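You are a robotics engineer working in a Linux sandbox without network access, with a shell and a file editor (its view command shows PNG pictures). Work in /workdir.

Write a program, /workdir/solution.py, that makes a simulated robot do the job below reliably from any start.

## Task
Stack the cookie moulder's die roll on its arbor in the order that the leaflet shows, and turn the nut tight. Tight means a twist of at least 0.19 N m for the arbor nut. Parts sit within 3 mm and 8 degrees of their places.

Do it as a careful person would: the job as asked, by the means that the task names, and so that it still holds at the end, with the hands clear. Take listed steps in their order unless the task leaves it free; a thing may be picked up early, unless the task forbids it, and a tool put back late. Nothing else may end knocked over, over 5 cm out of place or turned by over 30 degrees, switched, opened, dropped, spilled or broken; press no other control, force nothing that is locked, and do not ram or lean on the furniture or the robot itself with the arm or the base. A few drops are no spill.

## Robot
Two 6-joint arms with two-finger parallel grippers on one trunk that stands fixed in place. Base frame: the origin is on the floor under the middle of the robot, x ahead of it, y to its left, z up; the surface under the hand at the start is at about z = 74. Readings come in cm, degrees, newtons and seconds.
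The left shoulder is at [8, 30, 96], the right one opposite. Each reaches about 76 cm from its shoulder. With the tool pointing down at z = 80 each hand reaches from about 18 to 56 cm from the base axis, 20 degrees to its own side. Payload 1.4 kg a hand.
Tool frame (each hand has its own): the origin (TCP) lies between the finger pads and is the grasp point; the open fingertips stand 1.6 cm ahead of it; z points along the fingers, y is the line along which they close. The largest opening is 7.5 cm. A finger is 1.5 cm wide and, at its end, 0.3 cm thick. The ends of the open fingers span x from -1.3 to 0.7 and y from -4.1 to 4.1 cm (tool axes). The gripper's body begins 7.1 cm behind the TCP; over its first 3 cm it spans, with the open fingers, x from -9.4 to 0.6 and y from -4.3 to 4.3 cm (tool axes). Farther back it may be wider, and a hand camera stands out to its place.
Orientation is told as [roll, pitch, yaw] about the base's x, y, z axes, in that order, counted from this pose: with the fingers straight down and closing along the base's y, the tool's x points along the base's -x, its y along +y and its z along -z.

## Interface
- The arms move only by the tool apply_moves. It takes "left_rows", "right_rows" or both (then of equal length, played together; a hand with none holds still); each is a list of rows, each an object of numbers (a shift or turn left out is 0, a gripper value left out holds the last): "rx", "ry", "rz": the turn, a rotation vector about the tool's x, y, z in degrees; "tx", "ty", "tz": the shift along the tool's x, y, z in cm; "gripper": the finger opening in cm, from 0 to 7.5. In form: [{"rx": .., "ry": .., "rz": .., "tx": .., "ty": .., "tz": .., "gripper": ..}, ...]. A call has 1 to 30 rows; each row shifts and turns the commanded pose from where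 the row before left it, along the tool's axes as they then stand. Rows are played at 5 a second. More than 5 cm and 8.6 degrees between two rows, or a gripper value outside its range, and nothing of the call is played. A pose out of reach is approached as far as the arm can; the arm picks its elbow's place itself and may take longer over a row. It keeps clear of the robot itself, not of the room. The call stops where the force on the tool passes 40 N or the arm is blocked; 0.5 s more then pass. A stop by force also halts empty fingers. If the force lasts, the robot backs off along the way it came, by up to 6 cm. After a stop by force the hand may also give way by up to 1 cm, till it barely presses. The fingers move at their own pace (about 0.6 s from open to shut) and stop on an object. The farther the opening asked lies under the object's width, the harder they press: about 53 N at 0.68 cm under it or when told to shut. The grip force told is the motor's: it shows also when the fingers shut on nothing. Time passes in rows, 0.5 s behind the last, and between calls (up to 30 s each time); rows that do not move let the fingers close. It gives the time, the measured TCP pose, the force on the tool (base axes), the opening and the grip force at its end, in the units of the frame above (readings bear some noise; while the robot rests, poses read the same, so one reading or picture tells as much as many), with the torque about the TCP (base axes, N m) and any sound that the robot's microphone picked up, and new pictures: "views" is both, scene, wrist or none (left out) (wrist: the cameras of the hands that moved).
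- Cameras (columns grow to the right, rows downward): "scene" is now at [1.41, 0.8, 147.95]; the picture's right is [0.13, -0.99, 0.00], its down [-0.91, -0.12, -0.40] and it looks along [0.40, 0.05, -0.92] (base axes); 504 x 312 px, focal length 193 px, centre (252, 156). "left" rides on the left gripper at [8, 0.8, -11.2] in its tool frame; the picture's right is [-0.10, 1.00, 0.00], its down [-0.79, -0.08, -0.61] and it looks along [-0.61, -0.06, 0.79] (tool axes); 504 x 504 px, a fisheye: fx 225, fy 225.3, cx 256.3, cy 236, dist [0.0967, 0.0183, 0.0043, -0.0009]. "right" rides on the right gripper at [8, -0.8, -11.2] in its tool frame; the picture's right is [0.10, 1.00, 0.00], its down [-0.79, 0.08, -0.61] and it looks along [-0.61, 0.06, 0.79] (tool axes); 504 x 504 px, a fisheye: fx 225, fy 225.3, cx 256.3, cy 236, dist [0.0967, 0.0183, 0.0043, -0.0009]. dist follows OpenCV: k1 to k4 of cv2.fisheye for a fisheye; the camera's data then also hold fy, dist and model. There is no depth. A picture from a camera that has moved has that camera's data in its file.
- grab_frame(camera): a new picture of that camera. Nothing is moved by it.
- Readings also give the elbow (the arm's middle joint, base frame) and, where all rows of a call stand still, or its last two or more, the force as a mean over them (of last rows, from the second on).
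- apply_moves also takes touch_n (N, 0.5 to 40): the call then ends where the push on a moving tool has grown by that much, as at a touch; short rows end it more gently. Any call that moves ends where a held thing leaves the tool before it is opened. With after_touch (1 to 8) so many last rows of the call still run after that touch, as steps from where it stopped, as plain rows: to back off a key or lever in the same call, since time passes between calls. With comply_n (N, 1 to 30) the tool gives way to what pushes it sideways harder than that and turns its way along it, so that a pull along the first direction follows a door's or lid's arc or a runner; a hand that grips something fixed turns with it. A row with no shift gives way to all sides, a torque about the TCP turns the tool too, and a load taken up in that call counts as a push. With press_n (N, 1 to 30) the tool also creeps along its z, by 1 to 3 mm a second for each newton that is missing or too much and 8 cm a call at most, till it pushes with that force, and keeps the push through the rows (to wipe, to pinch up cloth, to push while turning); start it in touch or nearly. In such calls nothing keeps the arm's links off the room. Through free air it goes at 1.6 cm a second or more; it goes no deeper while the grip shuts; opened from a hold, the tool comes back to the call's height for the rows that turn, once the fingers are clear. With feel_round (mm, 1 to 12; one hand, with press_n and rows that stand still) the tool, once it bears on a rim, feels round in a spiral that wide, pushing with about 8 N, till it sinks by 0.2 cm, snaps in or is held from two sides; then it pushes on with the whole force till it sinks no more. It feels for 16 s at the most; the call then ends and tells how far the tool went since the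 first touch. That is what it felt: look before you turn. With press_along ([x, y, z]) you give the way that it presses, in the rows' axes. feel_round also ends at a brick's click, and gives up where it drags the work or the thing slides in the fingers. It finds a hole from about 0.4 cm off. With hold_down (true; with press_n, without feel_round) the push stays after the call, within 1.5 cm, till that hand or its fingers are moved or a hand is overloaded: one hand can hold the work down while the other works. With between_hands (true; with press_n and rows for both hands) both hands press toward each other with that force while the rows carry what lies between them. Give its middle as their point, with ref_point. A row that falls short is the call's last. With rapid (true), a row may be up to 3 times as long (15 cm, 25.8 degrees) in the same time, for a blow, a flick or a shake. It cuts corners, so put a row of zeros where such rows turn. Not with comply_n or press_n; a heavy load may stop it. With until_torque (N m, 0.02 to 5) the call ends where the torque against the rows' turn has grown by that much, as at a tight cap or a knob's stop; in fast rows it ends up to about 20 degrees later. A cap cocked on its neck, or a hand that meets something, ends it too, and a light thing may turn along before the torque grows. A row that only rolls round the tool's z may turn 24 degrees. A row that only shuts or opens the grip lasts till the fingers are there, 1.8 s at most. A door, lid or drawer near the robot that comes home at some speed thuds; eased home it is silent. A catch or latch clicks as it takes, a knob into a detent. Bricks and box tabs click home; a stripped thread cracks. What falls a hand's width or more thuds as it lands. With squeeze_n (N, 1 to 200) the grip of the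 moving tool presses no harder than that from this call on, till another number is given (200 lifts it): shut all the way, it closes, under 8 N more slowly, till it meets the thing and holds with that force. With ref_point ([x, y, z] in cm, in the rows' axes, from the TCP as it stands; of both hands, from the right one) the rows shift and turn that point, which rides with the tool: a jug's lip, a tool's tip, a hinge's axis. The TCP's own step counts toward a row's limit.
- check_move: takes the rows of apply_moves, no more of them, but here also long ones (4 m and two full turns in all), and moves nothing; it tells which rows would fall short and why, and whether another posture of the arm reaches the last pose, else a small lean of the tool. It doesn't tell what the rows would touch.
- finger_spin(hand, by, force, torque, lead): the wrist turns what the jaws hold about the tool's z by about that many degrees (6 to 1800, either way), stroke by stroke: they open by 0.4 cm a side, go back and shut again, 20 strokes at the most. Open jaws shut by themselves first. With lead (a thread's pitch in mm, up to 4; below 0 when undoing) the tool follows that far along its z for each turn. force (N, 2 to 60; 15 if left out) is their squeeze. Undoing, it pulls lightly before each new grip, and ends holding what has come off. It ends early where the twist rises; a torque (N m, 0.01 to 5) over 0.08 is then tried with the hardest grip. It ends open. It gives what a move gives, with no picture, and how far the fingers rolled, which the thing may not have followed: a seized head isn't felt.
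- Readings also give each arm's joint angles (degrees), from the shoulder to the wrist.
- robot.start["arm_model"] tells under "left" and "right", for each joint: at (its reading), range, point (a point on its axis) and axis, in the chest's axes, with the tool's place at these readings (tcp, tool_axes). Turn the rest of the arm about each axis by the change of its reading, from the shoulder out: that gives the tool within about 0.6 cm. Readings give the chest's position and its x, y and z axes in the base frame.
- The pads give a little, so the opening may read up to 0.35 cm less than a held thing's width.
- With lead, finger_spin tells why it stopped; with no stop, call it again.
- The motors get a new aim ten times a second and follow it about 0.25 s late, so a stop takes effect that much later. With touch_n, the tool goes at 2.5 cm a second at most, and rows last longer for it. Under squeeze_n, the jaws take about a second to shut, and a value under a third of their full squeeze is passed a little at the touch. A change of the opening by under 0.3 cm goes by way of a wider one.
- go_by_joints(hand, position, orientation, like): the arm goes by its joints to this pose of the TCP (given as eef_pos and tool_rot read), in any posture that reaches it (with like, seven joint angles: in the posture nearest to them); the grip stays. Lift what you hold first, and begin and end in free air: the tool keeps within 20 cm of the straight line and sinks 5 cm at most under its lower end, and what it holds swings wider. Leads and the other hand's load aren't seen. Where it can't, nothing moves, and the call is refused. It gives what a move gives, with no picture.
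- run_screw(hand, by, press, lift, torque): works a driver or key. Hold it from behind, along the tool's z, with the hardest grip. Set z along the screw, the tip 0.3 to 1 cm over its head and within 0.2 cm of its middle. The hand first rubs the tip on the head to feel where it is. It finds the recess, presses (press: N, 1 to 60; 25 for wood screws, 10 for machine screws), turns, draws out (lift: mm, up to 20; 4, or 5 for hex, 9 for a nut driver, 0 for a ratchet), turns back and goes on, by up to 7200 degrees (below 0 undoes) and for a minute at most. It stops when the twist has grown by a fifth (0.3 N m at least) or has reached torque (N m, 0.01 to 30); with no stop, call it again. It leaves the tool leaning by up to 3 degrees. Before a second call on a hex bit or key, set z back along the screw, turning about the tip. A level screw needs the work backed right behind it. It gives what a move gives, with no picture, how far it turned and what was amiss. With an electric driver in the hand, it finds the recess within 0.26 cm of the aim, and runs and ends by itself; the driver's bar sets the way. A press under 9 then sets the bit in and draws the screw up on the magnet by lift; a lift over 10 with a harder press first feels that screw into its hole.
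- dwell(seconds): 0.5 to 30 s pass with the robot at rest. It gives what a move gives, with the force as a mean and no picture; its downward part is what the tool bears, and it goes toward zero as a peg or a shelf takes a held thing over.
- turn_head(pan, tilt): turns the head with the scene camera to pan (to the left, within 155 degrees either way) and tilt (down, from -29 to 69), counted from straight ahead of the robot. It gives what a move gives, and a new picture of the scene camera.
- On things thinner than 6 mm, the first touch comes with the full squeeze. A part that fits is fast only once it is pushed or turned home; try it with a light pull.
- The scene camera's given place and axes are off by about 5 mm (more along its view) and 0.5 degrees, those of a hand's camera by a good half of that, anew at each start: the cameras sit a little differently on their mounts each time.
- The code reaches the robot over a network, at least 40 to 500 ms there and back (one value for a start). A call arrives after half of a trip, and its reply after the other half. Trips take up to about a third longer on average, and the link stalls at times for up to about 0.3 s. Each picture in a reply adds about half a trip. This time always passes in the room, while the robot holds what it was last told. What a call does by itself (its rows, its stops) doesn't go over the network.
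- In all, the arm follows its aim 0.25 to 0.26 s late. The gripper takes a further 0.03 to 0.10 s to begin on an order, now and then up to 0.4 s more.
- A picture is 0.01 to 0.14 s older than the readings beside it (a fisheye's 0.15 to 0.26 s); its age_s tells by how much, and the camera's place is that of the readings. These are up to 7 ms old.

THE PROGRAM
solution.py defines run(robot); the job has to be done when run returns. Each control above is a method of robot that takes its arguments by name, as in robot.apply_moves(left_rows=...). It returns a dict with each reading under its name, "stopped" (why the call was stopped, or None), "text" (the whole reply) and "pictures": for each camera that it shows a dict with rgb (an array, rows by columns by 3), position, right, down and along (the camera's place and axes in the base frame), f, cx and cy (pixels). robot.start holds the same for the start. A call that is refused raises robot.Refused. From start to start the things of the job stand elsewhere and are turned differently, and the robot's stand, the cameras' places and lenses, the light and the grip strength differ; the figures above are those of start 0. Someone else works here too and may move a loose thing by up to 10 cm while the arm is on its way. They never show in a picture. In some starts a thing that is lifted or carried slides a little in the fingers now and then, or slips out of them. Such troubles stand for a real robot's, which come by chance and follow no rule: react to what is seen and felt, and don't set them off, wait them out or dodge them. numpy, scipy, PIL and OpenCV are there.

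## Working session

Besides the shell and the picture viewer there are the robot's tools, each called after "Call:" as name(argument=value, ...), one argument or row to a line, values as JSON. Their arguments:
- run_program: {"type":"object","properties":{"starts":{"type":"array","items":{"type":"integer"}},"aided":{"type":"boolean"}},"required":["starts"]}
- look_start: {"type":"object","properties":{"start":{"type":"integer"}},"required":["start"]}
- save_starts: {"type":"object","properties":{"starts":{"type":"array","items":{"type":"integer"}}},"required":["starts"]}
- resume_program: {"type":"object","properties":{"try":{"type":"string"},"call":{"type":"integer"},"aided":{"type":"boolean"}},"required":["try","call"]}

Start 0 reads:
t: 0.0
left_eef_pos: [39.15, 30.04, 89.16]
left_tool_rot: [0.7, 1.2, -0.7]
left_contact_force: [-0.9, -0.5, -0.3]
left_ft_torque: [-0.01, 0.01, 0.03]
left_grip_width: 7.51
left_finger_force: 0.1
left_joint angles: [0.3, 26.3, 0.0, 92.6, 62.3, 90.7, -0.4]
left_elbow: [19.7, 29.9, 119.7]
right_eef_pos: [39.56, -30.04, 88.48]
right_tool_rot: [0.6, 0.3, 0.1]
right_contact_force: [0.6, 0.0, -1.1]
right_ft_torque: [0.04, 0.01, -0.02]
right_grip_width: 7.51
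right_finger_force: 0.1
right_joint angles: [-0.3, 26.7, 0.0, 93.4, 60.2, 89.4, -0.4]
right_elbow: [19.9, -30.1, 119.6]
chest position: [-0.0, 0.0, 96.0]
chest axes: [[1.0, 0.0, 0.0], [0.0, 1.0, 0.0], [0.0, 0.0, 1.0]]
head pan, tilt: [7.6, 66.2]
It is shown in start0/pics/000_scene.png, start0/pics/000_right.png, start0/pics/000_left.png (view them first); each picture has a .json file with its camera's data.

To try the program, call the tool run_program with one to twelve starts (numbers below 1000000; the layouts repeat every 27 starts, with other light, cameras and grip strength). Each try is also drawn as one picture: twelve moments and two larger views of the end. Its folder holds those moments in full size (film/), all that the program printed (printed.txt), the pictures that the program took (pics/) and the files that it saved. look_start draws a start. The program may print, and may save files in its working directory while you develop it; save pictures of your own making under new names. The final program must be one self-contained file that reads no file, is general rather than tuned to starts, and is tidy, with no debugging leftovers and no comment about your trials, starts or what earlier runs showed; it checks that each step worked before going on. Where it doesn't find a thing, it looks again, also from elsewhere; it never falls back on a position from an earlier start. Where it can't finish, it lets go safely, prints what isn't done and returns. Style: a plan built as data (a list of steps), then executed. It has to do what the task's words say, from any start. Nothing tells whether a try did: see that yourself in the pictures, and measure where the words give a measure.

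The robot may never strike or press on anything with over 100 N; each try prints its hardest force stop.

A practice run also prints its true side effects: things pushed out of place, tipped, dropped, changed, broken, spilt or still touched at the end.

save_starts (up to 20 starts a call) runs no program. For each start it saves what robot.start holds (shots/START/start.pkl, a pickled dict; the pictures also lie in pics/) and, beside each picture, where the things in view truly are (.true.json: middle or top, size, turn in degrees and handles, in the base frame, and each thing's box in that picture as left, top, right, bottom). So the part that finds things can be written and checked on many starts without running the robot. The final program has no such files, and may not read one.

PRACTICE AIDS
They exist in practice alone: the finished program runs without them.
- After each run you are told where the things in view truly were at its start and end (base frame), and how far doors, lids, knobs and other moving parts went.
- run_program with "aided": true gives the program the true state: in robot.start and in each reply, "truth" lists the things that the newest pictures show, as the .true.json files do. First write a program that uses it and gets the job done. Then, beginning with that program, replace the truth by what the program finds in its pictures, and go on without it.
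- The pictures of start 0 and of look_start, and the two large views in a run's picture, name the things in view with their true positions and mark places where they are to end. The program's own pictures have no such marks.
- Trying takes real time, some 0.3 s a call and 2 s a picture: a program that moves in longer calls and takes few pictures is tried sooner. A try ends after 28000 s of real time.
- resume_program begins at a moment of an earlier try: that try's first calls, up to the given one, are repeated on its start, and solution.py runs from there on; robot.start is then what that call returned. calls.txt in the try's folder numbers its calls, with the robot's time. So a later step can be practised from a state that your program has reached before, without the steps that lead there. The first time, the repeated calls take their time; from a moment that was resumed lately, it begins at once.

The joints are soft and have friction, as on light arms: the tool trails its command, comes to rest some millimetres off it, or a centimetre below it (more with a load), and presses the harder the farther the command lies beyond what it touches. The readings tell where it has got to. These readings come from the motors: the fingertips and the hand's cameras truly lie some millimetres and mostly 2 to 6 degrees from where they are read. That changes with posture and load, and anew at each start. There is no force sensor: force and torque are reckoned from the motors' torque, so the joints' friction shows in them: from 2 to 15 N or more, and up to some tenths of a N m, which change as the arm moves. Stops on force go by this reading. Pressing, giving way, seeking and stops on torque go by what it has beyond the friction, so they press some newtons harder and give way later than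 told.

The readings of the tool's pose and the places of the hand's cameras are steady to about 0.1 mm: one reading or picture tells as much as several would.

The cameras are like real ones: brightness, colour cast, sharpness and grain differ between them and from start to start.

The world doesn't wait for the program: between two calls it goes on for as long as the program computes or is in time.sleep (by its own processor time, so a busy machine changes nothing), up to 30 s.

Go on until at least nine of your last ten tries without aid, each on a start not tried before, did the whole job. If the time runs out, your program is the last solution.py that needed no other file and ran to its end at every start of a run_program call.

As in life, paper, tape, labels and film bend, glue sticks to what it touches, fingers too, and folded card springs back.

```bash
cd /workdir; ls -laR . | head -50; cat start0/pics/*.json; nproc; free -g; python3 -c "import sys, numpy, scipy, cv2, PIL; print(sys.version, numpy.__version__, scipy.__version__, cv2.__version__, PIL.__version__)"; pip list 2>/dev/null
```

```text
.:
total 16
drwxr-xr-x  4 agent agent 4096 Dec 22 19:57 .
drwxr-xr-x 22 root  root  4096 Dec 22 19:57 ..
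drwxr-xr-x  2 agent agent 4096 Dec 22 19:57 pics
drwxr-xr-x  3 agent agent 4096 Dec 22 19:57 start0

./pics:
total 8
drwxr-xr-x 2 agent agent 4096 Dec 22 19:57 .
drwxr-xr-x 4 agent agent 4096 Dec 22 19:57 ..

./start0:
total 12
drwxr-xr-x 3 agent agent 4096 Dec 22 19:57 .
drwxr-xr-x 4 agent agent 4096 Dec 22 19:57 ..
drwxr-xr-x 2 agent agent 4096 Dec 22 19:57 pics

./start0/pics:
total 956
drwxr-xr-x 2 agent agent   4096 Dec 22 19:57 .
drwxr-xr-x 3 agent agent   4096 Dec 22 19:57 ..
-rw-r--r-- 1 agent agent    273 Jan  1  1970 000_left.json
-rw-r--r-- 1 agent agent 363855 Jan  1  1970 000_left.png
-rw-r--r-- 1 agent agent    268 Jan  1  1970 000_right.json
-rw-r--r-- 1 agent agent 329684 Jan  1  1970 000_right.png
-rw-r--r-- 1 agent agent    192 Jan  1  1970 000_scene.json
-rw-r--r-- 1 agent agent 261326 Jan  1  1970 000_scene.png
{"position": [31.43, 30.82, 100.49], "right": [0.1102, 0.9938, 0.0117], "down": [0.7986, -0.0955, 0.5943], "along": [0.5918, -0.0561, -0.8042], "f": 225.0, "cx": 256.3, "cy": 236.0, "fy": 225.3, "dist": [0.0967, 0.0183, 0.0043, -0.0009], "model": "fisheye", "age_s": 0.183}{"position": [31.51, -30.87, 99.58], "right": [-0.0989, 0.995, 0.0124], "down": [0.7905, 0.071, 0.6083], "along": [0.6044, 0.07, -0.7936], "f": 225.0, "cx": 256.3, "cy": 236.0, "fy": 225.3, "dist": [0.0967, 0.0183, 0.0043, -0.0009], "model": "fisheye", "age_s": 0.222}{"position": [1.41, 0.8, 147.95], "right": [0.1319, -0.9913, 0.0], "down": [-0.9071, -0.1207, -0.4032], "along": [0.3997, 0.0532, -0.9151], "f": 193.3, "cx": 252.0, "cy": 156.0, "age_s": 0.07}2
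               total        used        free      shared  buff/cache   available
Mem:               3           0           3           0           0           3
Swap:              0           0           0
3.13.15 (main, Aug  5 2026, 12:25:43) [GCC 15.3.0] 2.3.5 1.16.1 4.12.0 12.3.0
```

View /workdir/start0/pics/000_scene.png

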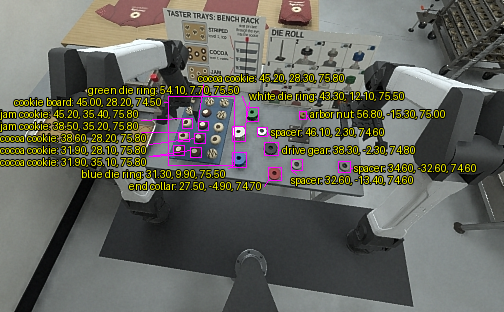

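View /workdir/start0/pics/000_right.png

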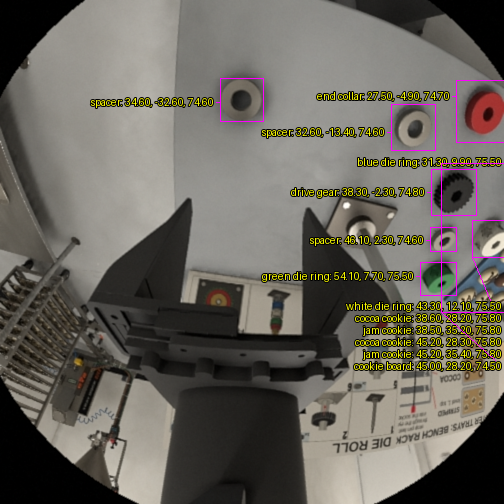

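View /workdir/start0/pics/000_left.png

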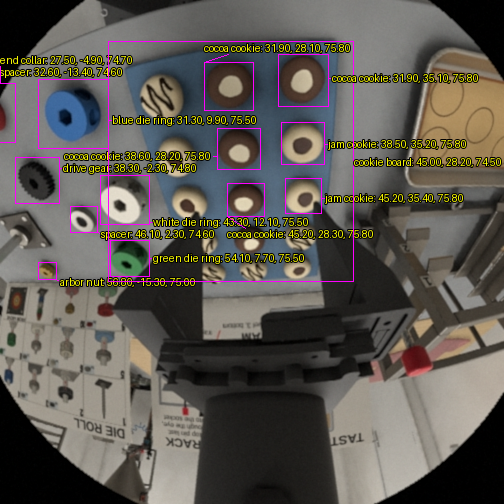

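Call:
save_starts(
  starts=[0,1,2,3,4,5,6,7,8,9,10,11,12,13,14,15,16,17,18,19],
)

```text
shots/0: start.pkl, pics/000_scene.true.json, pics/000_right.true.json, pics/000_left.true.json
shots/1: start.pkl, pics/000_scene.true.json, pics/000_right.true.json, pics/000_left.true.json
shots/2: start.pkl, pics/000_scene.true.json, pics/000_right.true.json, pics/000_left.true.json
shots/3: start.pkl, pics/000_scene.true.json, pics/000_right.true.json, pics/000_left.true.json
shots/4: start.pkl, pics/000_scene.true.json, pics/000_right.true.json, pics/000_left.true.json
shots/5: start.pkl, pics/000_scene.true.json, pics/000_right.true.json, pics/000_left.true.json
shots/6: start.pkl, pics/000_scene.true.json, pics/000_right.true.json, pics/000_left.true.json
shots/7: start.pkl, pics/000_scene.true.json, pics/000_right.true.json, pics/000_left.true.json
shots/8: start.pkl, pics/000_scene.true.json, pics/000_right.true.json, pics/000_left.true.json
shots/9: start.pkl, pics/000_scene.true.json, pics/000_right.true.json, pics/000_left.true.json
shots/10: start.pkl, pics/000_scene.true.json, pics/000_right.true.json, pics/000_left.true.json
shots/11: start.pkl, pics/000_scene.true.json, pics/000_right.true.json, pics/000_left.true.json
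shots/12: start.pkl, pics/000_scene.true.json, pics/000_right.true.json, pics/000_left.true.json
shots/13: start.pkl, pics/000_scene.true.json, pics/000_right.true.json, pics/000_left.true.json
shots/14: start.pkl, pics/000_scene.true.json, pics/000_right.true.json, pics/000_left.true.json
shots/15: start.pkl, pics/000_scene.true.json, pics/000_right.true.json, pics/000_left.true.json
shots/16: start.pkl, pics/000_scene.true.json, pics/000_right.true.json, pics/000_left.true.json
shots/17: start.pkl, pics/000_scene.true.json, pics/000_right.true.json, pics/000_left.true.json
shots/18: start.pkl, pics/000_scene.true.json, pics/000_right.true.json, pics/000_left.true.json
shots/19: start.pkl, pics/000_scene.true.json, pics/000_right.true.json, pics/000_left.true.json
```

Call:
save_starts(
  starts=[20,21,22,23,24,25,26,27,28,54],
)

```text
shots/20: start.pkl, pics/000_scene.true.json, pics/000_right.true.json, pics/000_left.true.json
shots/21: start.pkl, pics/000_scene.true.json, pics/000_right.true.json, pics/000_left.true.json
shots/22: start.pkl, pics/000_scene.true.json, pics/000_right.true.json, pics/000_left.true.json
shots/23: start.pkl, pics/000_scene.true.json, pics/000_right.true.json, pics/000_left.true.json
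shots/24: start.pkl, pics/000_scene.true.json, pics/000_right.true.json, pics/000_left.true.json
shots/25: start.pkl, pics/000_scene.true.json, pics/000_right.true.json, pics/000_left.true.json
shots/26: start.pkl, pics/000_scene.true.json, pics/000_right.true.json, pics/000_left.true.json
shots/27: start.pkl, pics/000_scene.true.json, pics/000_right.true.json, pics/000_left.true.json
shots/28: start.pkl, pics/000_scene.true.json, pics/000_right.true.json, pics/000_left.true.json
shots/54: start.pkl, pics/000_scene.true.json, pics/000_right.true.json, pics/000_left.true.json
```

```bash
cd /workdir; ls shots/0 shots/0/pics; cat shots/0/pics/000_scene.true.json; echo; python3 -c "
import pickle
s=pickle.load(open('shots/0/start.pkl','rb'))
for k,v in s.items():
    if k=='pictures':
        for c,p in v.items(): print(c,{a:(b if a!='rgb' else b.shape) for a,b in p.items()})
    else: print(k,repr(v))
"
```

```text
shots/0:
pics
start.pkl

shots/0/pics:
000_left.json
000_left.png
000_left.true.json
000_right.json
000_right.png
000_right.true.json
000_scene.json
000_scene.png
000_scene.true.json
{"time_s": 0.0, "things": [{"name": "drive gear", "centre": [38.3, -2.3, 74.8], "size": [5.7, 5.8, 1.6], "yaw": -16.0, "tilt": 0, "foot_top_z": [74.0, 75.6], "box": [264, 142, 278, 155]}, {"name": "spacer", "centre": [34.6, -32.6, 74.6], "size": [4.2, 4.2, 1.2], "yaw": 158.0, "tilt": 0, "foot_top_z": [74.0, 75.2], "box": [338, 161, 350, 172]}, {"name": "blue die ring", "centre": [31.3, 9.9, 75.5], "size": [5.5, 5.6, 3.0], "yaw": -172.0, "tilt": 0, "foot_top_z": [74.0, 77.0], "box": [232, 152, 246, 167]}, {"name": "spacer", "centre": [32.6, -13.4, 74.6], "size": [4.2, 4.2, 1.2], "yaw": -168.0, "tilt": 0, "foot_top_z": [74.0, 75.2], "box": [291, 159, 302, 170]}, {"name": "white die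 ring", "centre": [43.3, 12.1, 75.5], "size": [5.5, 5.6, 3.0], "yaw": 67.0, "tilt": 0, "foot_top_z": [74.0, 77.0], "box": [232, 126, 245, 141]}, {"name": "spacer", "centre": [46.1, 2.3, 74.6], "size": [4.2, 4.2, 1.2], "yaw": -102.0, "tilt": 0, "foot_top_z": [74.0, 75.2], "box": [257, 127, 267, 136]}, {"name": "green die ring", "centre": [54.1, 7.7, 75.5], "size": [5.5, 5.6, 3.0], "yaw": 57.0, "tilt": 0, "foot_top_z": [74.0, 77.0], "box": [246, 107, 258, 121]}, {"name": "end collar", "centre": [27.5, -4.9, 74.7], "size": [5.0, 5.0, 1.4], "yaw": -168.0, "tilt": 0, "foot_top_z": [74.0, 75.4], "box": [268, 167, 281, 180]}, {"name": "arbor nut", "centre": [56.8, -15.3, 75.0], "size": [3.4, 3.4, 2.0], "yaw": -145.0, "tilt": 0, "foot_top_z": [74.0, 76.0], "box": [299, 111, 306, 119]}, {"name": "cocoa cookie", "centre": [38.6, 28.2, 75.8], "size": [4.6, 4.6, 1.7], "yaw": -169.0, "tilt": 0, "foot_top_z": [75.0, 76.7], "box": [194, 133, 205, 143]}, {"name": "jam cookie", "centre": [38.5, 35.2, 75.8], "size": [4.6, 4.6, 1.7], "yaw": 31.0, "tilt": 0, "foot_top_z": [75.0, 76.7], "box": [178, 132, 189, 141]}, {"name": "cocoa cookie", "centre": [45.2, 28.3, 75.8], "size": [4.6, 4.6, 1.7], "yaw": 31.0, "tilt": 0, "foot_top_z": [75.0, 76.7], "box": [198, 121, 208, 130]}, {"name": "cocoa cookie", "centre": [31.9, 28.1, 75.8], "size": [4.6, 4.6, 1.7], "yaw": -147.0, "tilt": 0, "foot_top_z": [75.0, 76.7], "box": [190, 147, 201, 157]}, {"name": "jam cookie", "centre": [45.2, 35.4, 75.8], "size": [4.6, 4.6, 1.7], "yaw": -73.0, "tilt": 0, "foot_top_z": [75.0, 76.7], "box": [182, 118, 192, 128]}, {"name": "cookie board", "centre": [45.0, 28.2, 74.5], "size": [21.5, 33.5, 1.0], "yaw": -90.0, "tilt": 0, "foot_top_z": [74.0, 75.0], "box": [168, 96, 234, 165]}, {"name": "cocoa cookie", "centre": [31.9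, 35.1, 75.8], "size": [4.6, 4.6, 1.7], "yaw": 87.0, "tilt": 0, "foot_top_z": [75.0, 76.7], "box": [173, 145, 184, 155]}]}
stopped None
text 't: 0.0\nleft_eef_pos: [39.15, 30.04, 89.16]\nleft_tool_rot: [0.7, 1.2, -0.7]\nleft_contact_force: [-0.9, -0.5, -0.3]\nleft_ft_torque: [-0.01, 0.01, 0.03]\nleft_grip_width: 7.51\nleft_finger_force: 0.1\nleft_joint angles: [0.3, 26.3, 0.0, 92.6, 62.3, 90.7, -0.4]\nleft_elbow: [19.7, 29.9, 119.7]\nright_eef_pos: [39.56, -30.04, 88.48]\nright_tool_rot: [0.6, 0.3, 0.1]\nright_contact_force: [0.6, 0.0, -1.1]\nright_ft_torque: [0.04, 0.01, -0.02]\nright_grip_width: 7.51\nright_finger_force: 0.1\nright_joint angles: [-0.3, 26.7, 0.0, 93.4, 60.2, 89.4, -0.4]\nright_elbow: [19.9, -30.1, 119.6]\nchest position: [-0.0, 0.0, 96.0]\nchest axes: [[1.0, 0.0, 0.0], [0.0, 1.0, 0.0], [0.0, 0.0, 1.0]]\nhead pan, tilt: [7.6, 66.2]'
t 0.0
left_eef_pos [39.15, 30.04, 89.16]
left_tool_rot [0.7, 1.2, -0.7]
left_contact_force [-0.9, -0.5, -0.3]
left_ft_torque [-0.01, 0.01, 0.03]
left_grip_width 7.51
left_finger_force 0.1
left_joint angles [0.3, 26.3, 0.0, 92.6, 62.3, 90.7, -0.4]
left_elbow [19.7, 29.9, 119.7]
right_eef_pos [39.56, -30.04, 88.48]
right_tool_rot [0.6, 0.3, 0.1]
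right_contact_force [0.6, 0.0, -1.1]
right_ft_torque [0.04, 0.01, -0.02]
right_grip_width 7.51
right_finger_force 0.1
right_joint angles [-0.3, 26.7, 0.0, 93.4, 60.2, 89.4, -0.4]
right_elbow [19.9, -30.1, 119.6]
chest position [-0.0, 0.0, 96.0]
chest axes [[1.0, 0.0, 0.0], [0.0, 1.0, 0.0], [0.0, 0.0, 1.0]]
head pan, tilt [7.6, 66.2]
scene {'position': array([  1.41,   0.8 , 147.95]), 'right': array([ 0.1319, -0.9913,  0.    ]), 'down': array([-0.9071, -0.1207, -0.4032]), 'along': array([ 0.3997,  0.0532, -0.9151]), 'f': 193.3, 'cx': 252.0, 'cy': 156.0, 'age_s': 0.07, 'rgb': (312, 504, 3)}
right {'position': array([ 31.51, -30.87,  99.58]), 'right': array([-0.0989,  0.995 ,  0.0124]), 'down': array([0.7905, 0.071 , 0.6083]), 'along': array([ 0.6044,  0.07  , -0.7936]), 'f': 225.0, 'cx': 256.3, 'cy': 236.0, 'fy': 225.3, 'dist': array([ 0.0967,  0.0183,  0.0043, -0.0009]), 'model': 'fisheye', 'age_s': 0.222, 'rgb': (504, 504, 3)}
left {'position': array([ 31.43,  30.82, 100.49]), 'right': array([0.1102, 0.9938, 0.0117]), 'down': array([ 0.7986, -0.0955,  0.5943]), 'along': array([ 0.5918, -0.0561, -0.8042]), 'f': 225.0, 'cx': 256.3, 'cy': 236.0, 'fy': 225.3, 'dist': array([ 0.0967,  0.0183,  0.0043, -0.0009]), 'model': 'fisheye', 'age_s': 0.183, 'rgb': (504, 504, 3)}
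arm_model {'left': {'at': [0.33, 26.3, 0.0, 92.64, 62.26, 90.74, -0.42], 'range': [[-148.0, 173.0], [-88.0, 118.0], [0.0, 0.0], [2.0, 175.0], [-88.0, 88.0], [2.0, 178.0], [-118.0, 118.0]], 'point': [[6.0, 30.0, -4.09], [8.0, 29.99, 0.0], [8.0, 29.99, 0.0], [19.7, 29.92, 23.67], [44.04, 29.78, 17.06], [47.83, 29.76, 9.58], [43.81, 29.83, 6.14]], 'axis': [[0.0, 0.0, -1.0], [0.0058, 1.0, 0.0], [0.0, 0.0, 0.0], [0.0058, 1.0, 0.0], [0.0058, 1.0, 0.0], [0.9998, -0.0058, -0.021], [0.0209, -0.0131, 0.9997]], 'slides': [False, False, False, False, False, False, False], 'tcp': [39.14, 30.06, -6.87], 'tool_axes': [[-0.9997, 0.013, 0.0211], [0.0133, 0.9998, 0.0128], [-0.0209, 0.0131, -0.9997]]}, 'right': {'at': [-0.3, 26.7, 0.0, 93.41, 60.23, 89.39, -0.36], 'range': [[-148.0, 173.0], [-88.0, 118.0], [0.0, 0.0], [2.0, 175.0], [-88.0, 88.0], [2.0, 178.0], [-118.0, 118.0]], 'point': [[6.0, -30.0, -4.09], [8.0, -30.01, 0.0], [8.0, -30.01, 0.0], [19.86, -30.07, 23.58], [44.07, -30.2, 16.48], [47.97, -30.22, 9.06], [44.0, -30.16, 5.55]], 'axis': [[0.0, 0.0, 1.0], [0.0053, 1.0, 0.0], [0.0, 0.0, 0.0], [0.0053, 1.0, 0.0], [0.0053, 1.0, 0.0], [-1.0, 0.0053, 0.006], [-0.006, 0.0107, -0.9999]], 'slides': [False, False, False, False, False, False, False], 'tcp': [39.52, -30.03, -7.52], 'tool_axes': [[-1.0, -0.001, 0.0059], [-0.001, 0.9999, 0.0107], [-0.006, 0.0107, -0.9999]]}}
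```

```bash
cd /workdir; mkdir -p v; python3 -c "
from PIL import Image
im=Image.open('shots/0/pics/000_scene.png'); im.resize((1512,936),Image.LANCZOS).save('v/a.png')
ims=[Image.open(f'shots/{i}/pics/000_scene.png') for i in range(27)]
for k in range(3):
    W=Image.new('RGB',(504*3,312*3))
    for j in range(9): W.paste(ims[k*9+j],((j%3)*504,(j//3)*312))
    W.save(f'v/sheet{k}.png')
"
```

```text
(no output)
```

View /workdir/v/a.png

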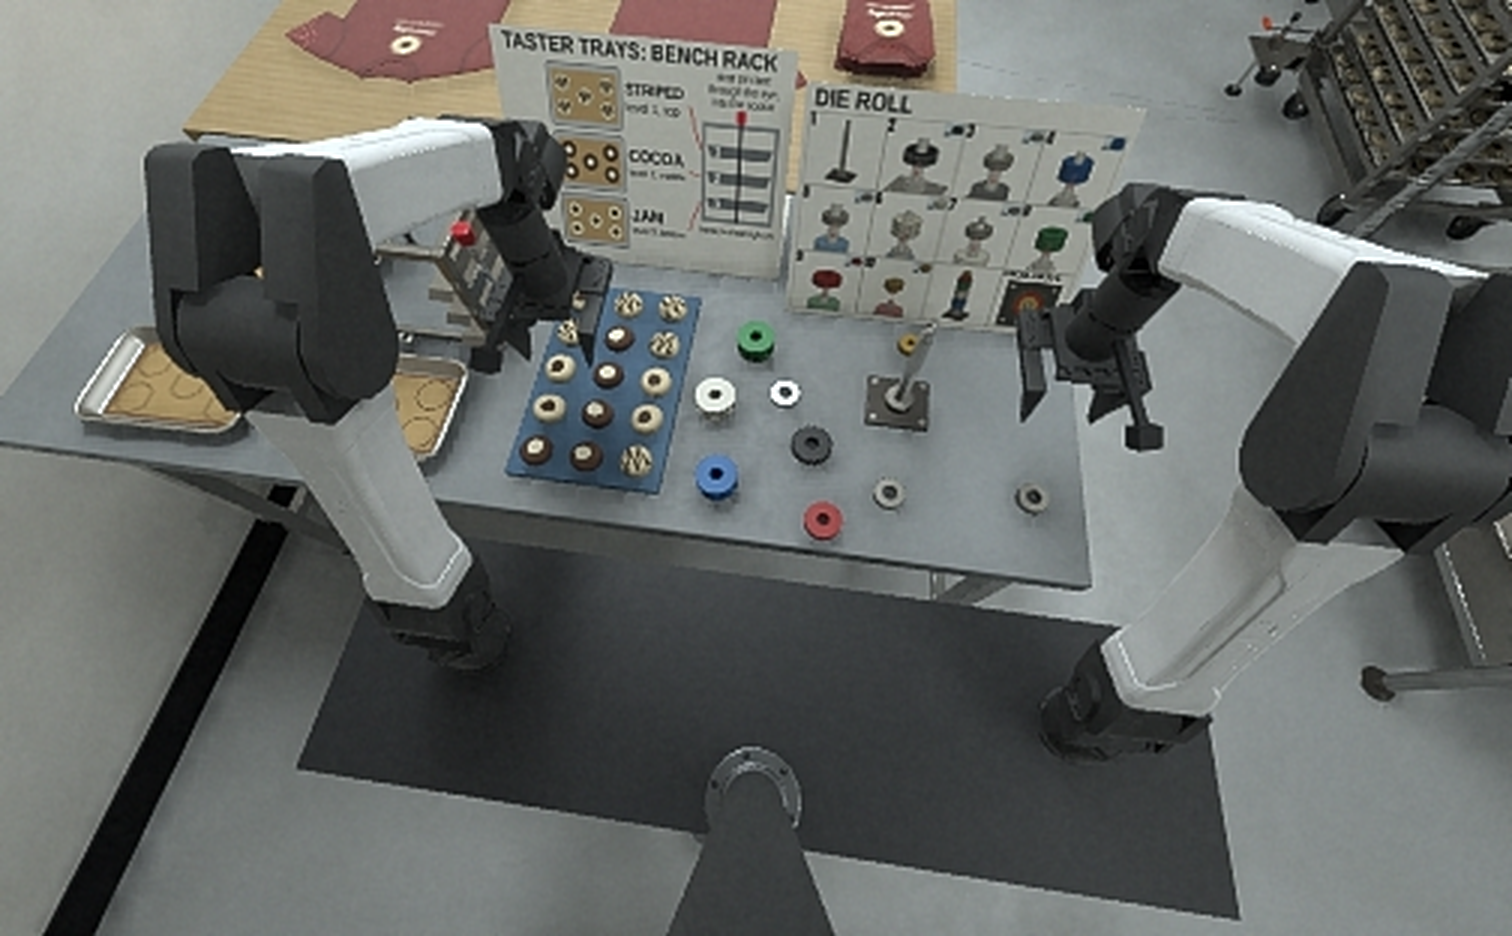

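View /workdir/v/sheet0.png

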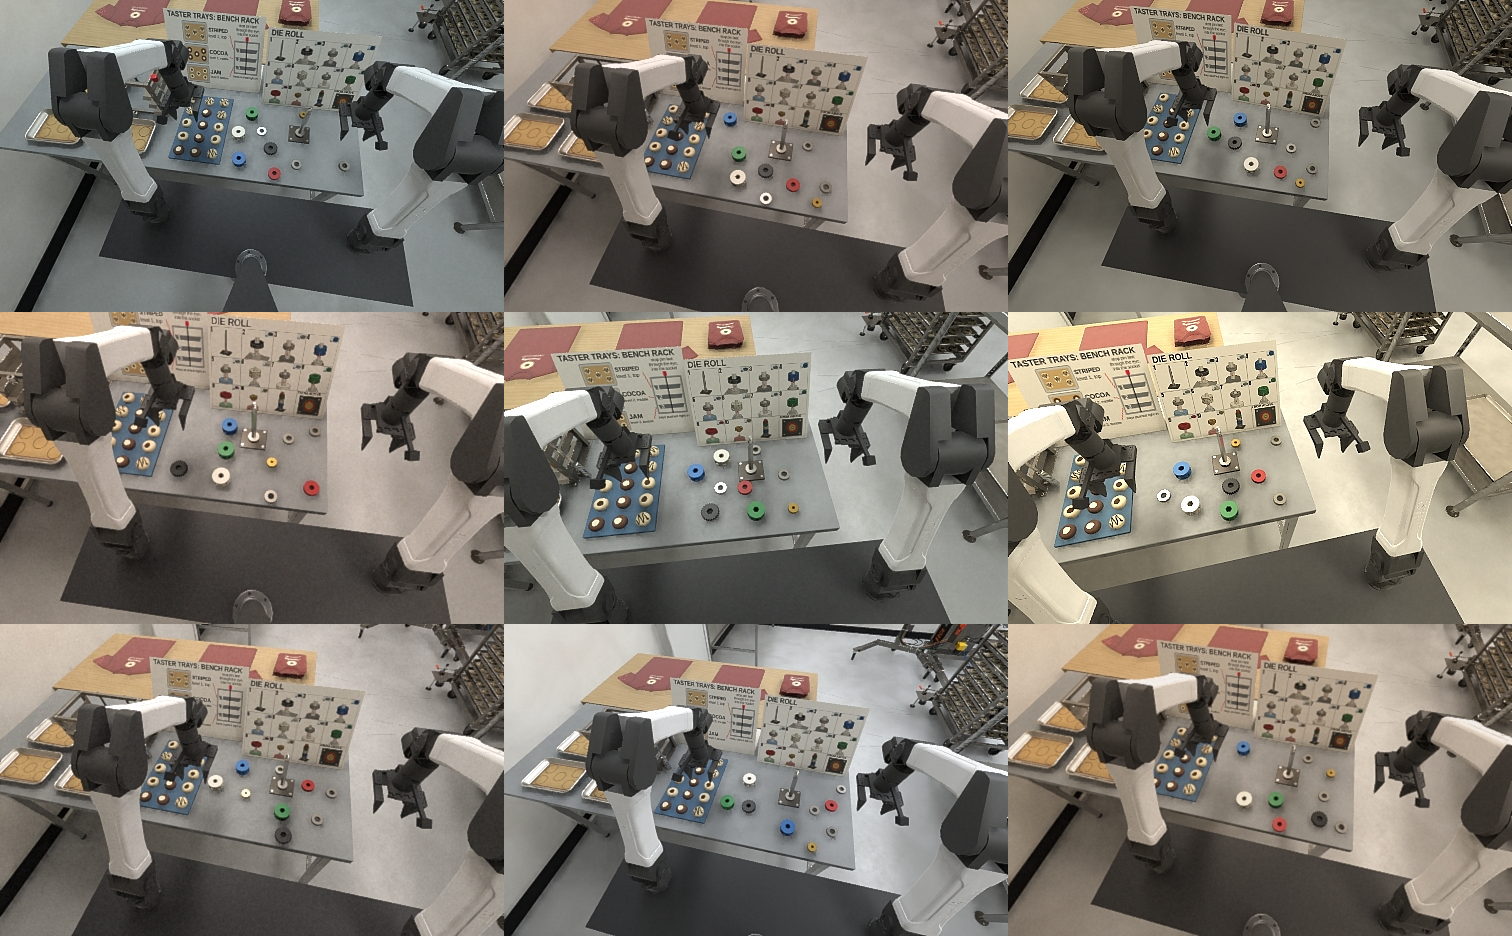

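View /workdir/v/sheet1.png

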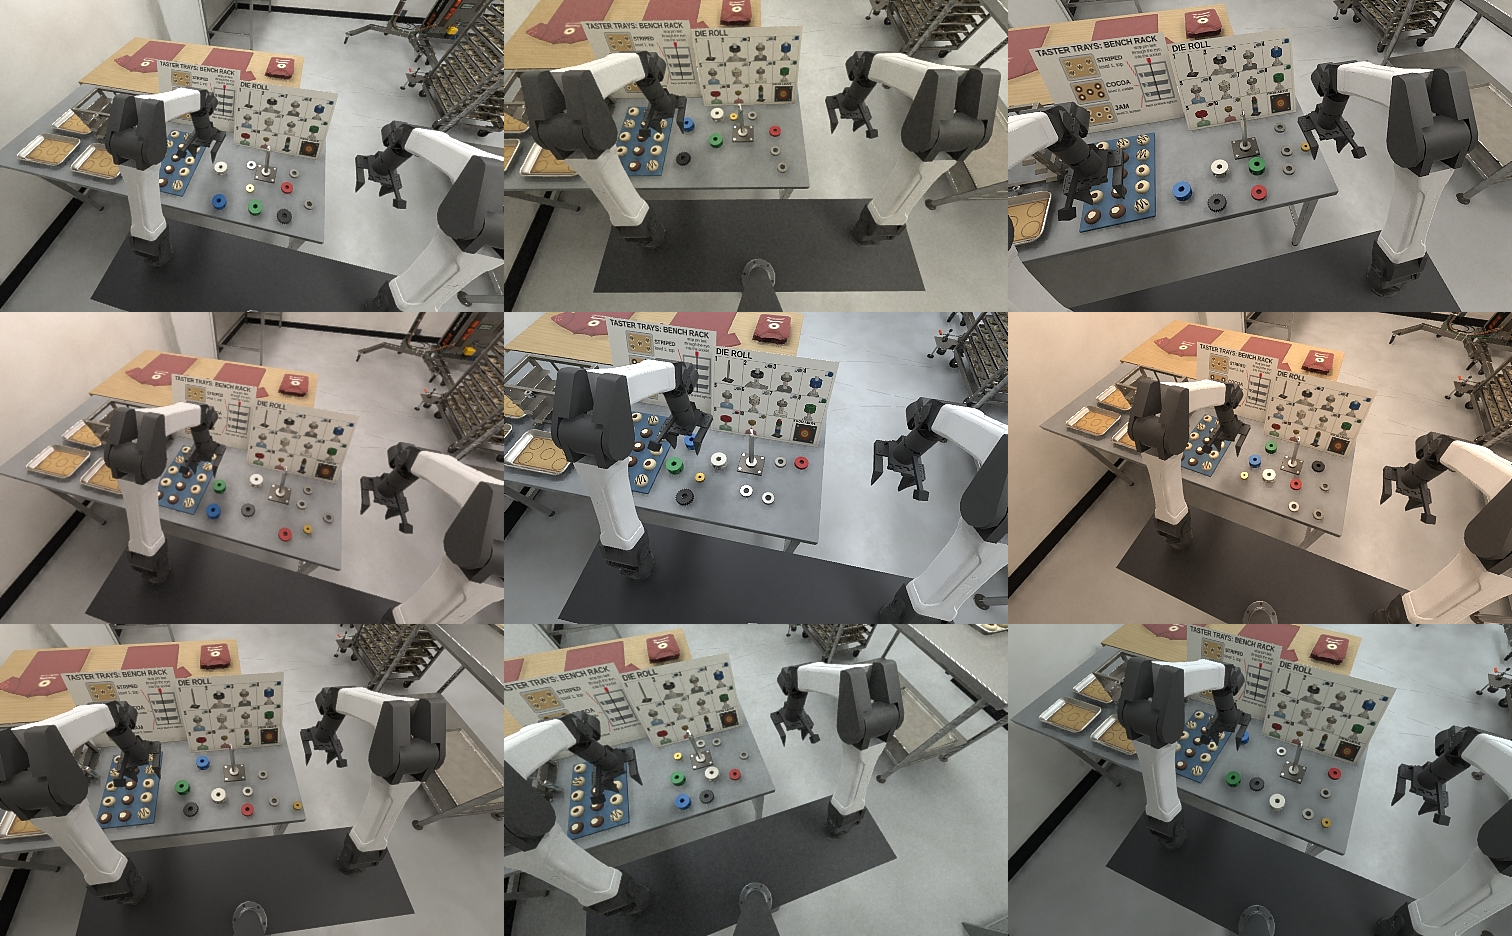

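View /workdir/v/sheet2.png

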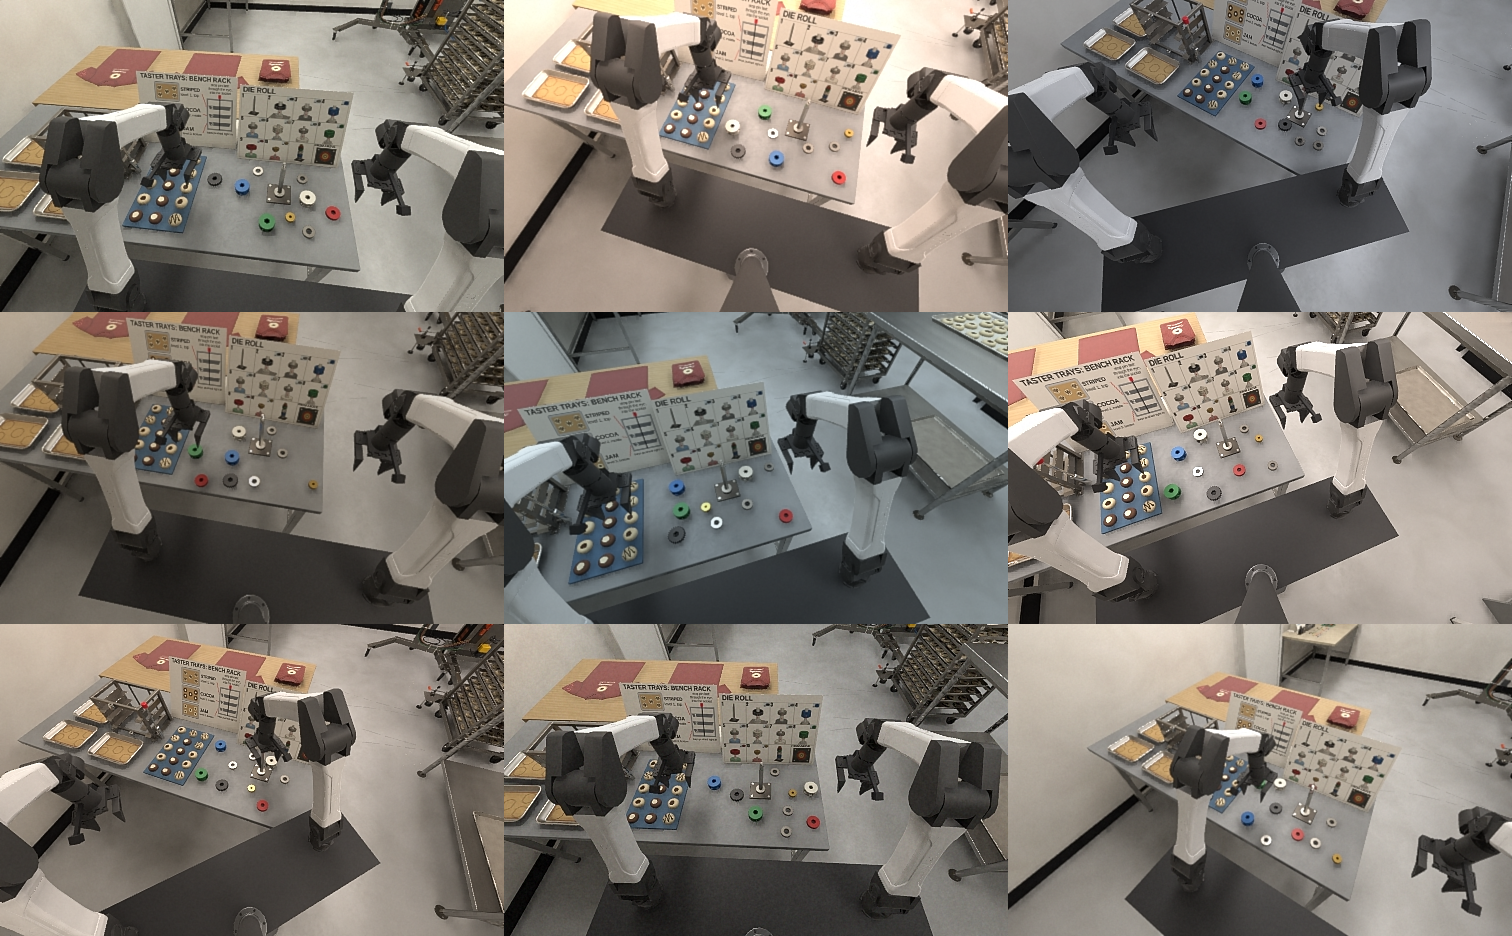

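Call:
look_start(
  start=5,
)

```text
t: 0.0
left_eef_pos: [39.82, 29.91, 88.58]
left_tool_rot: [0.3, -0.4, -0.8]
left_contact_force: [-0.8, 0.5, -0.4]
left_ft_torque: [-0.02, -0.02, 0.02]
left_grip_width: 7.5
left_finger_force: 0.0
left_joint angles: [0.3, 26.5, 0.0, 93.4, 59.7, 90.3, -0.5]
left_elbow: [19.79, 29.9, 119.59]
right_eef_pos: [40.0, -30.48, 88.49]
right_tool_rot: [-0.8, -0.8, -0.2]
right_contact_force: [-0.1, 0.2, -0.1]
right_ft_torque: [-0.03, 0.01, -0.02]
right_grip_width: 7.5
right_finger_force: 0.1
right_joint angles: [-0.4, 26.6, 0.0, 93.4, 59.2, 90.8, -0.2]
right_elbow: [19.8, -30.1, 119.61]
chest position: [0.01, -0.0, 96.01]
chest axes: [[1.0, 0.0, 0.0], [0.0, 1.0, 0.0], [0.0, 0.0, 1.0]]
head pan, tilt: [-12.5, 57.9]
pictures: runs/003_start5/pics/000_scene.png, runs/003_start5/pics/000_right.png, runs/003_start5/pics/000_left.png
```

```bash
cd /workdir; python3 -c "
import json,pickle
for i in list(range(29))+[54]:
    s=pickle.load(open(f'shots/{i}/start.pkl','rb'))
    T={}
    for c in ['scene','left','right']:
        for t in json.load(open(f'shots/{i}/pics/000_{c}.true.json'))['things']:
            if 'cookie' in t['name']: continue
            T[(t['name'],tuple(t['centre']))]=t
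    p=s['pictures']['scene']
    print(i,p['f'],p['position'],s['head pan, tilt'],s['right_eef_pos'],s['pictures']['right']['f'], len(T))
    print('    ',' '.join(f'{k[0][:5]}({k[1][0]:.0f},{k[1][1]:.0f},{k[1][2]})' for k in sorted(T)))
"
```

```text
0 193.3 [  1.41   0.8  147.95] [7.6, 66.2] [39.56, -30.04, 88.48] 225.0 9
     arbor(57,-15,75.0) blue (31,10,75.5) drive(38,-2,74.8) end c(28,-5,74.7) green(54,8,75.5) space(33,-13,74.6) space(35,-33,74.6) space(46,2,74.6) white(43,12,75.5)
1 219.3 [  2.     1.39 148.55] [11.9, 60.8] [39.15, -29.97, 88.61] 225.0 9
     arbor(28,-14,75.0) blue (58,24,75.5) drive(37,6,74.8) end c(33,-5,74.7) green(42,17,75.5) space(26,4,74.6) space(34,-17,74.6) space(51,-9,74.6) white(32,15,75.5)
2 203.8 [  1.71   1.02 148.22] [9.2, 63.7] [39.9, -30.02, 88.59] 225.0 9
     arbor(28,-9,75.0) blue (52,18,75.5) drive(41,18,74.8) end c(31,-2,74.7) green(43,28,75.5) space(34,-14,74.6) space(42,-5,74.6) space(56,-14,74.6) white(32,10,75.5)
3 244.2 [  1.55   0.86 148.07] [7.9, 65.1] [39.89, -29.99, 88.58] 225.0 9
     arbor(38,-1,75.0) blue (50,15,75.5) drive(32,29,74.8) end c(31,-15,74.7) green(41,15,75.5) space(26,-2,74.6) space(48,-6,74.6) space(53,-15,74.6) white(31,14,75.5)
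4 241.5 [  2.39  -0.72 148.84] [-5.9, 58.4] [39.94, -30.03, 88.51] 225.0 9
     arbor(31,-16,75.0) blue (48,15,75.5) drive(33,10,74.8) end c(40,-1,74.7) green(31,-4,75.5) space(41,7,74.6) space(44,-15,74.6) space(56,-6,74.6) white(53,6,75.5)
5 250.3 [  2.32  -1.53 148.9 ] [-12.5, 57.9] [40.0, -30.48, 88.49] 225.0 9
     arbor(59,-4,75.0) blue (51,16,75.5) drive(42,0,74.8) end c(44,-9,74.7) green(34,2,75.5) space(34,-14,74.6) space(43,22,74.6) space(58,-19,74.6) white(38,14,75.5)
6 228.0 [  2.65   1.49 149.25] [11.7, 55.1] [39.94, -30.42, 88.48] 225.0 9
     arbor(46,14,75.0) blue (57,18,75.5) drive(32,-2,74.8) end c(54,-9,74.7) green(40,-0,75.5) space(40,-13,74.6) space(52,-18,74.6) space(60,3,74.6) white(48,26,75.5)
7 197.4 [  2.65   1.48 149.26] [11.6, 55.1] [39.85, -29.95, 88.49] 225.0 9
     arbor(28,-14,75.0) blue (33,-5,75.5) drive(39,12,74.8) end c(47,-21,74.7) green(39,21,75.5) space(35,-22,74.6) space(43,-15,74.6) space(56,-26,74.6) white(52,15,75.5)
8 216.9 [  2.01   1.43 148.58] [12.3, 60.6] [39.84, -30.22, 88.46] 225.0 9
     arbor(51,-15,75.0) blue (56,21,75.5) drive(32,-13,74.8) end c(27,1,74.7) green(35,4,75.5) space(30,-20,74.6) space(41,-14,74.6) space(57,-6,74.6) white(33,15,75.5)
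9 193.5 [  2.69   1.75 149.37] [13.5, 54.2] [39.83, -30.42, 88.44] 225.0 9
     arbor(38,11,75.0) blue (29,22,75.5) drive(30,-4,74.8) end c(42,-4,74.7) green(30,7,75.5) space(37,-14,74.6) space(50,13,74.6) space(50,-6,74.6) white(44,26,75.5)
10 199.5 [ 1.5400e+00 -7.0000e-02  1.4801e+02] [-0.7, 65.7] [39.72, -30.08, 88.49] 225.0 9
     arbor(55,10,75.0) blue (51,30,75.5) drive(35,30,74.8) end c(48,-8,74.7) green(43,17,75.5) space(31,-10,74.6) space(39,-7,74.6) space(56,2,74.6) white(56,18,75.5)
11 257.7 [  2.51  -1.69 149.15] [-13.4, 56.0] [39.77, -30.06, 88.44] 225.0 9
     arbor(52,-30,75.0) blue (44,14,75.5) drive(38,4,74.8) end c(39,-10,74.7) green(48,-11,75.5) space(45,-21,74.6) space(52,-23,74.6) space(63,-24,74.6) white(50,1,75.5)
12 200.2 [  2.76   1.93 149.51] [14.7, 53.2] [39.75, -30.38, 88.44] 225.0 9
     arbor(34,-12,75.0) blue (32,25,75.5) drive(36,12,74.8) end c(30,-4,74.7) green(43,27,75.5) space(41,-20,74.6) space(44,-9,74.6) space(52,-10,74.6) white(50,12,75.5)
13 243.3 [  2.24   1.31 148.66] [10.9, 59.3] [39.91, -30.02, 88.42] 225.0 9
     arbor(37,27,75.0) blue (51,35,75.5) drive(30,30,74.8) end c(51,-7,74.7) green(40,37,75.5) space(35,3,74.6) space(36,10,74.6) space(50,1,74.6) white(45,22,75.5)
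14 195.5 [  1.97   2.55 148.87] [21.2, 58.2] [39.82, -30.41, 88.49] 225.0 9
     arbor(39,24,75.0) blue (47,22,75.5) drive(55,-5,74.8) end c(43,2,74.7) green(57,18,75.5) space(33,-0,74.6) space(33,-10,74.6) space(46,-10,74.6) white(42,14,75.5)
15 201.1 [  2.06  -0.74 148.52] [-6.4, 61.1] [39.87, -29.65, 88.48] 225.0 9
     arbor(29,-22,75.0) blue (53,14,75.5) drive(32,19,74.8) end c(30,-3,74.7) green(42,22,75.5) space(32,-14,74.6) space(37,-4,74.6) space(45,-11,74.6) white(36,8,75.5)
16 193.7 [  1.39  -2.02 148.16] [-18.7, 64.2] [39.7, -30.06, 88.55] 225.0 9
     arbor(56,15,75.0) blue (35,17,75.5) drive(34,8,74.8) end c(40,-6,74.7) green(45,17,75.5) space(48,-12,74.6) space(59,-2,74.6) space(60,5,74.6) white(43,3,75.5)
17 213.9 [  1.53   2.55 148.45] [22.6, 61.7] [40.09, -30.06, 88.49] 225.0 9
     arbor(31,-11,75.0) blue (54,32,75.5) drive(36,17,74.8) end c(52,-9,74.7) green(34,26,75.5) space(32,-4,74.6) space(43,-8,74.6) space(54,14,74.6) white(32,7,75.5)
18 225.0 [  3.19   0.95 149.83] [6.9, 50.8] [39.78, -30.37, 88.45] 225.0 9
     arbor(38,-8,75.0) blue (48,10,75.5) drive(50,21,74.8) end c(41,-23,74.7) green(35,-0,75.5) space(34,-14,74.6) space(55,-13,74.6) space(56,5,74.6) white(45,-14,75.5)
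19 206.8 [  1.12   1.66 147.87] [16.1, 67.0] [39.8, -30.0, 88.46] 225.0 9
     arbor(51,-24,75.0) blue (32,1,75.5) drive(31,16,74.8) end c(31,-23,74.7) green(50,11,75.5) space(40,-10,74.6) space(42,5,74.6) space(44,-20,74.6) white(40,21,75.5)
20 196.0 [  1.06  -1.49 147.79] [-14.7, 67.7] [39.93, -29.55, 88.51] 225.0 10
     arbor(46,-39,75.0) blue (67,-16,75.5) drive(42,-22,74.8) end c(45,-12,74.7) green(59,-8,75.5) leafl(59,-46,87.3) space(29,-32,74.6) space(33,-26,74.6) space(35,-36,74.6) white(55,-26,75.5)
21 215.4 [  1.97   1.2  148.49] [10.4, 61.4] [39.82, -29.77, 88.4] 225.0 9
     arbor(38,-16,75.0) blue (44,16,75.5) drive(35,15,74.8) end c(33,26,74.7) green(44,31,75.5) space(36,6,74.6) space(50,-3,74.6) space(61,2,74.6) white(56,16,75.5)
22 216.4 [  2.59  -2.05 149.35] [-15.9, 54.4] [39.86, -30.02, 88.47] 225.0 9
     arbor(42,5,75.0) blue (53,14,75.5) drive(34,16,74.8) end c(30,-22,74.7) green(42,14,75.5) space(35,2,74.6) space(39,-10,74.6) space(53,-23,74.6) white(52,-13,75.5)
23 194.7 [  1.09  -2.19 147.98] [-21.1, 65.9] [39.92, -29.59, 88.47] 225.0 9
     arbor(46,-18,75.0) blue (51,16,75.5) drive(29,7,74.8) end c(35,-5,74.7) green(35,22,75.5) space(32,-19,74.6) space(40,11,74.6) space(54,-14,74.6) white(56,6,75.5)
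24 187.6 [  1.73  -3.02 148.83] [-25.5, 58.6] [39.84, -29.42, 88.51] 225.0 10
     arbor(38,-21,75.0) blue (68,-17,75.5) drive(46,-10,74.8) end c(29,-22,74.7) green(55,-3,75.5) leafl(58,-47,87.3) space(36,-37,74.6) space(54,-18,74.6) space(55,-30,74.6) white(47,-36,75.5)
25 204.7 [  2.64   0.3  149.07] [2.4, 56.5] [39.86, -30.28, 88.46] 225.0 9
     arbor(46,-12,75.0) blue (49,21,75.5) drive(44,11,74.8) end c(34,-20,74.7) green(36,3,75.5) space(29,-9,74.6) space(38,-10,74.6) space(57,-5,74.6) white(48,-20,75.5)
26 198.4 [  2.29   4.1  150.07] [30.8, 49.0] [39.87, -29.81, 88.43] 225.0 9
     arbor(39,-7,75.0) blue (36,31,75.5) drive(48,23,74.8) end c(41,10,74.7) green(56,37,75.5) space(32,19,74.6) space(41,2,74.6) space(54,-1,74.6) white(60,28,75.5)
27 249.5 [  1.69  -2.47 148.56] [-21.4, 60.7] [39.84, -29.99, 88.47] 225.0 9
     arbor(57,-15,75.0) blue (31,10,75.5) drive(38,-2,74.8) end c(28,-5,74.7) green(54,8,75.5) space(33,-13,74.6) space(35,-33,74.6) space(46,2,74.6) white(43,12,75.5)
28 215.4 [  2.1    0.29 148.51] [2.5, 61.1] [39.14, -30.08, 88.55] 225.0 9
     arbor(28,-14,75.0) blue (58,24,75.5) drive(37,6,74.8) end c(33,-5,74.7) green(42,17,75.5) space(26,4,74.6) space(34,-17,74.6) space(51,-9,74.6) white(32,15,75.5)
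54 254.4 [  1.82  -1.07 148.34] [-9.4, 62.7] [39.51, -30.01, 88.47] 225.0 9
     arbor(57,-15,75.0) blue (31,10,75.5) drive(38,-2,74.8) end c(28,-5,74.7) green(54,8,75.5) space(33,-13,74.6) space(35,-33,74.6) space(46,2,74.6) white(43,12,75.5)
```

```bash
cd /workdir; mkdir -p dev; cat > dev/base.py <<'EOF'
import math, time, pickle
import numpy as np
import cv2
from scipy.spatial.transform import Rotation as Rot
R0 = np.diag([-1., 1., -1.])
def rpy2R(rpy): return Rot.from_euler('xyz', rpy, degrees=True).as_matrix() @ R0
def R2rpy(R): return Rot.from_matrix(R @ R0).as_euler('xyz', degrees=True)
LOG=[]
class Bot:
    def __init__(s, robot):
        s.r = robot; s.last = robot.start
        s.cmd = {h: s.pose(h) for h in ('left', 'right')}
    def pose(s, h):
        return np.array(s.last[h+'_eef_pos'], float), rpy2R(s.last[h+'_tool_rot'])
    def note(s, tag, rep):
        if 'left_eef_pos' in rep: s.last = rep
        LOG.append((tag, rep, {h:(p.copy(),R.copy()) for h,(p,R) in s.cmd.items()}))
        return rep
    def rows(s, h, p, R, step=3.0, turn=7.0):
        p0, Ra = s.cmd[h]
        rv = Rot.from_matrix(Ra.T @ R).as_rotvec(degrees=True)
        d = np.asarray(p, float) - p0
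        n = max(1, math.ceil(np.linalg.norm(d)/step), math.ceil(np.linalg.norm(rv)/turn))
        dR = Rot.from_rotvec(rv/n, degrees=True).as_matrix()
        out = []; Rk = Ra
        for i in range(n):
            t = Rk.T @ d / n
            out.append(dict(tx=float(t[0]), ty=float(t[1]), tz=float(t[2]), rx=float(rv[0]/n), ry=float(rv[1]/n), rz=float(rv[2]/n)))
            Rk = Rk @ dR
        return out
    def go(s, h, p, R, step=3.0, turn=7.0, grip=None, tag='go', **kw):
        rows = s.rows(h, p, R, step, turn)
        if grip is not None: rows[0]['gripper'] = grip
        while rows:
            rep = s.r.apply_moves(**{h+'_rows': rows[:30]}, **kw); rows = rows[30:]
        s.cmd[h] = (np.asarray(p, float), R)
        s.note(tag, rep)
        q, Q = s.pose(h)
        print(tag, h, 'cmd', np.round(p,2), np.round(R2rpy(R),1), 'err', np.round(q-p,2), np.round(Rot.from_matrix(Q@R.T).as_rotvec(degrees=True),1), 'F', rep[h+'_contact_force'], 'J', rep[h+'_joint angles'], 't', rep['t'], rep['stopped'])
        return rep
    def grab(s, cam, tag='pic'):
        rep = s.r.grab_frame(camera=cam)
        return s.note(tag, rep)
def save(name='log.pkl'):
    pickle.dump(LOG, open(name, 'wb'))
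EOF
cat > dev/e1.py <<'EOF'
def run(robot):
    b = Bot(robot)
    try:
        h='right'
        rep=b.go(h,[39.5,-30,100],rpy2R([0,0,0]))
        print(rep['text'])
        rep=b.go(h,[39.5,-30,100],rpy2R([0,0,0]))
        rep=b.go(h,[42,-17,102],rpy2R([0,0,0]))
        rep=b.grab(h); print(rep['text']); print(rep.keys())
        b.go(h,[45,-15,99],rpy2R([0,0,0])); b.grab(h)
        b.go(h,[45,-15,99],rpy2R([0,15,0])); b.grab(h)
        b.go(h,[45,-15,101],rpy2R([0,-25,0])); b.grab(h)
        b.go(h,[50,-15,104],rpy2R([0,-60,0])); b.grab(h)
        b.go(h,[53,-22,104],rpy2R([0,-75,0])); b.grab(h)
        b.go(h,[50,-30,100],rpy2R([0,-75,0])); b.grab(h)
        b.go(h,[52,-30,90],rpy2R([0,-75,0])); b.grab(h)
        b.go(h,[40,-30,92],rpy2R([0,-60,30])); b.grab(h)
        b.go(h,[40,-24,90],rpy2R([0,-60,45])); b.grab(h)
        rep=robot.turn_head(pan=-10,tilt=45); b.note('head',rep); print(rep['text'])
        print(robot.check_move(right_rows=[dict(tz=30)]))
    finally:
        save()
EOF
cat dev/base.py dev/e1.py > solution.py
```

```text
(no output)
```

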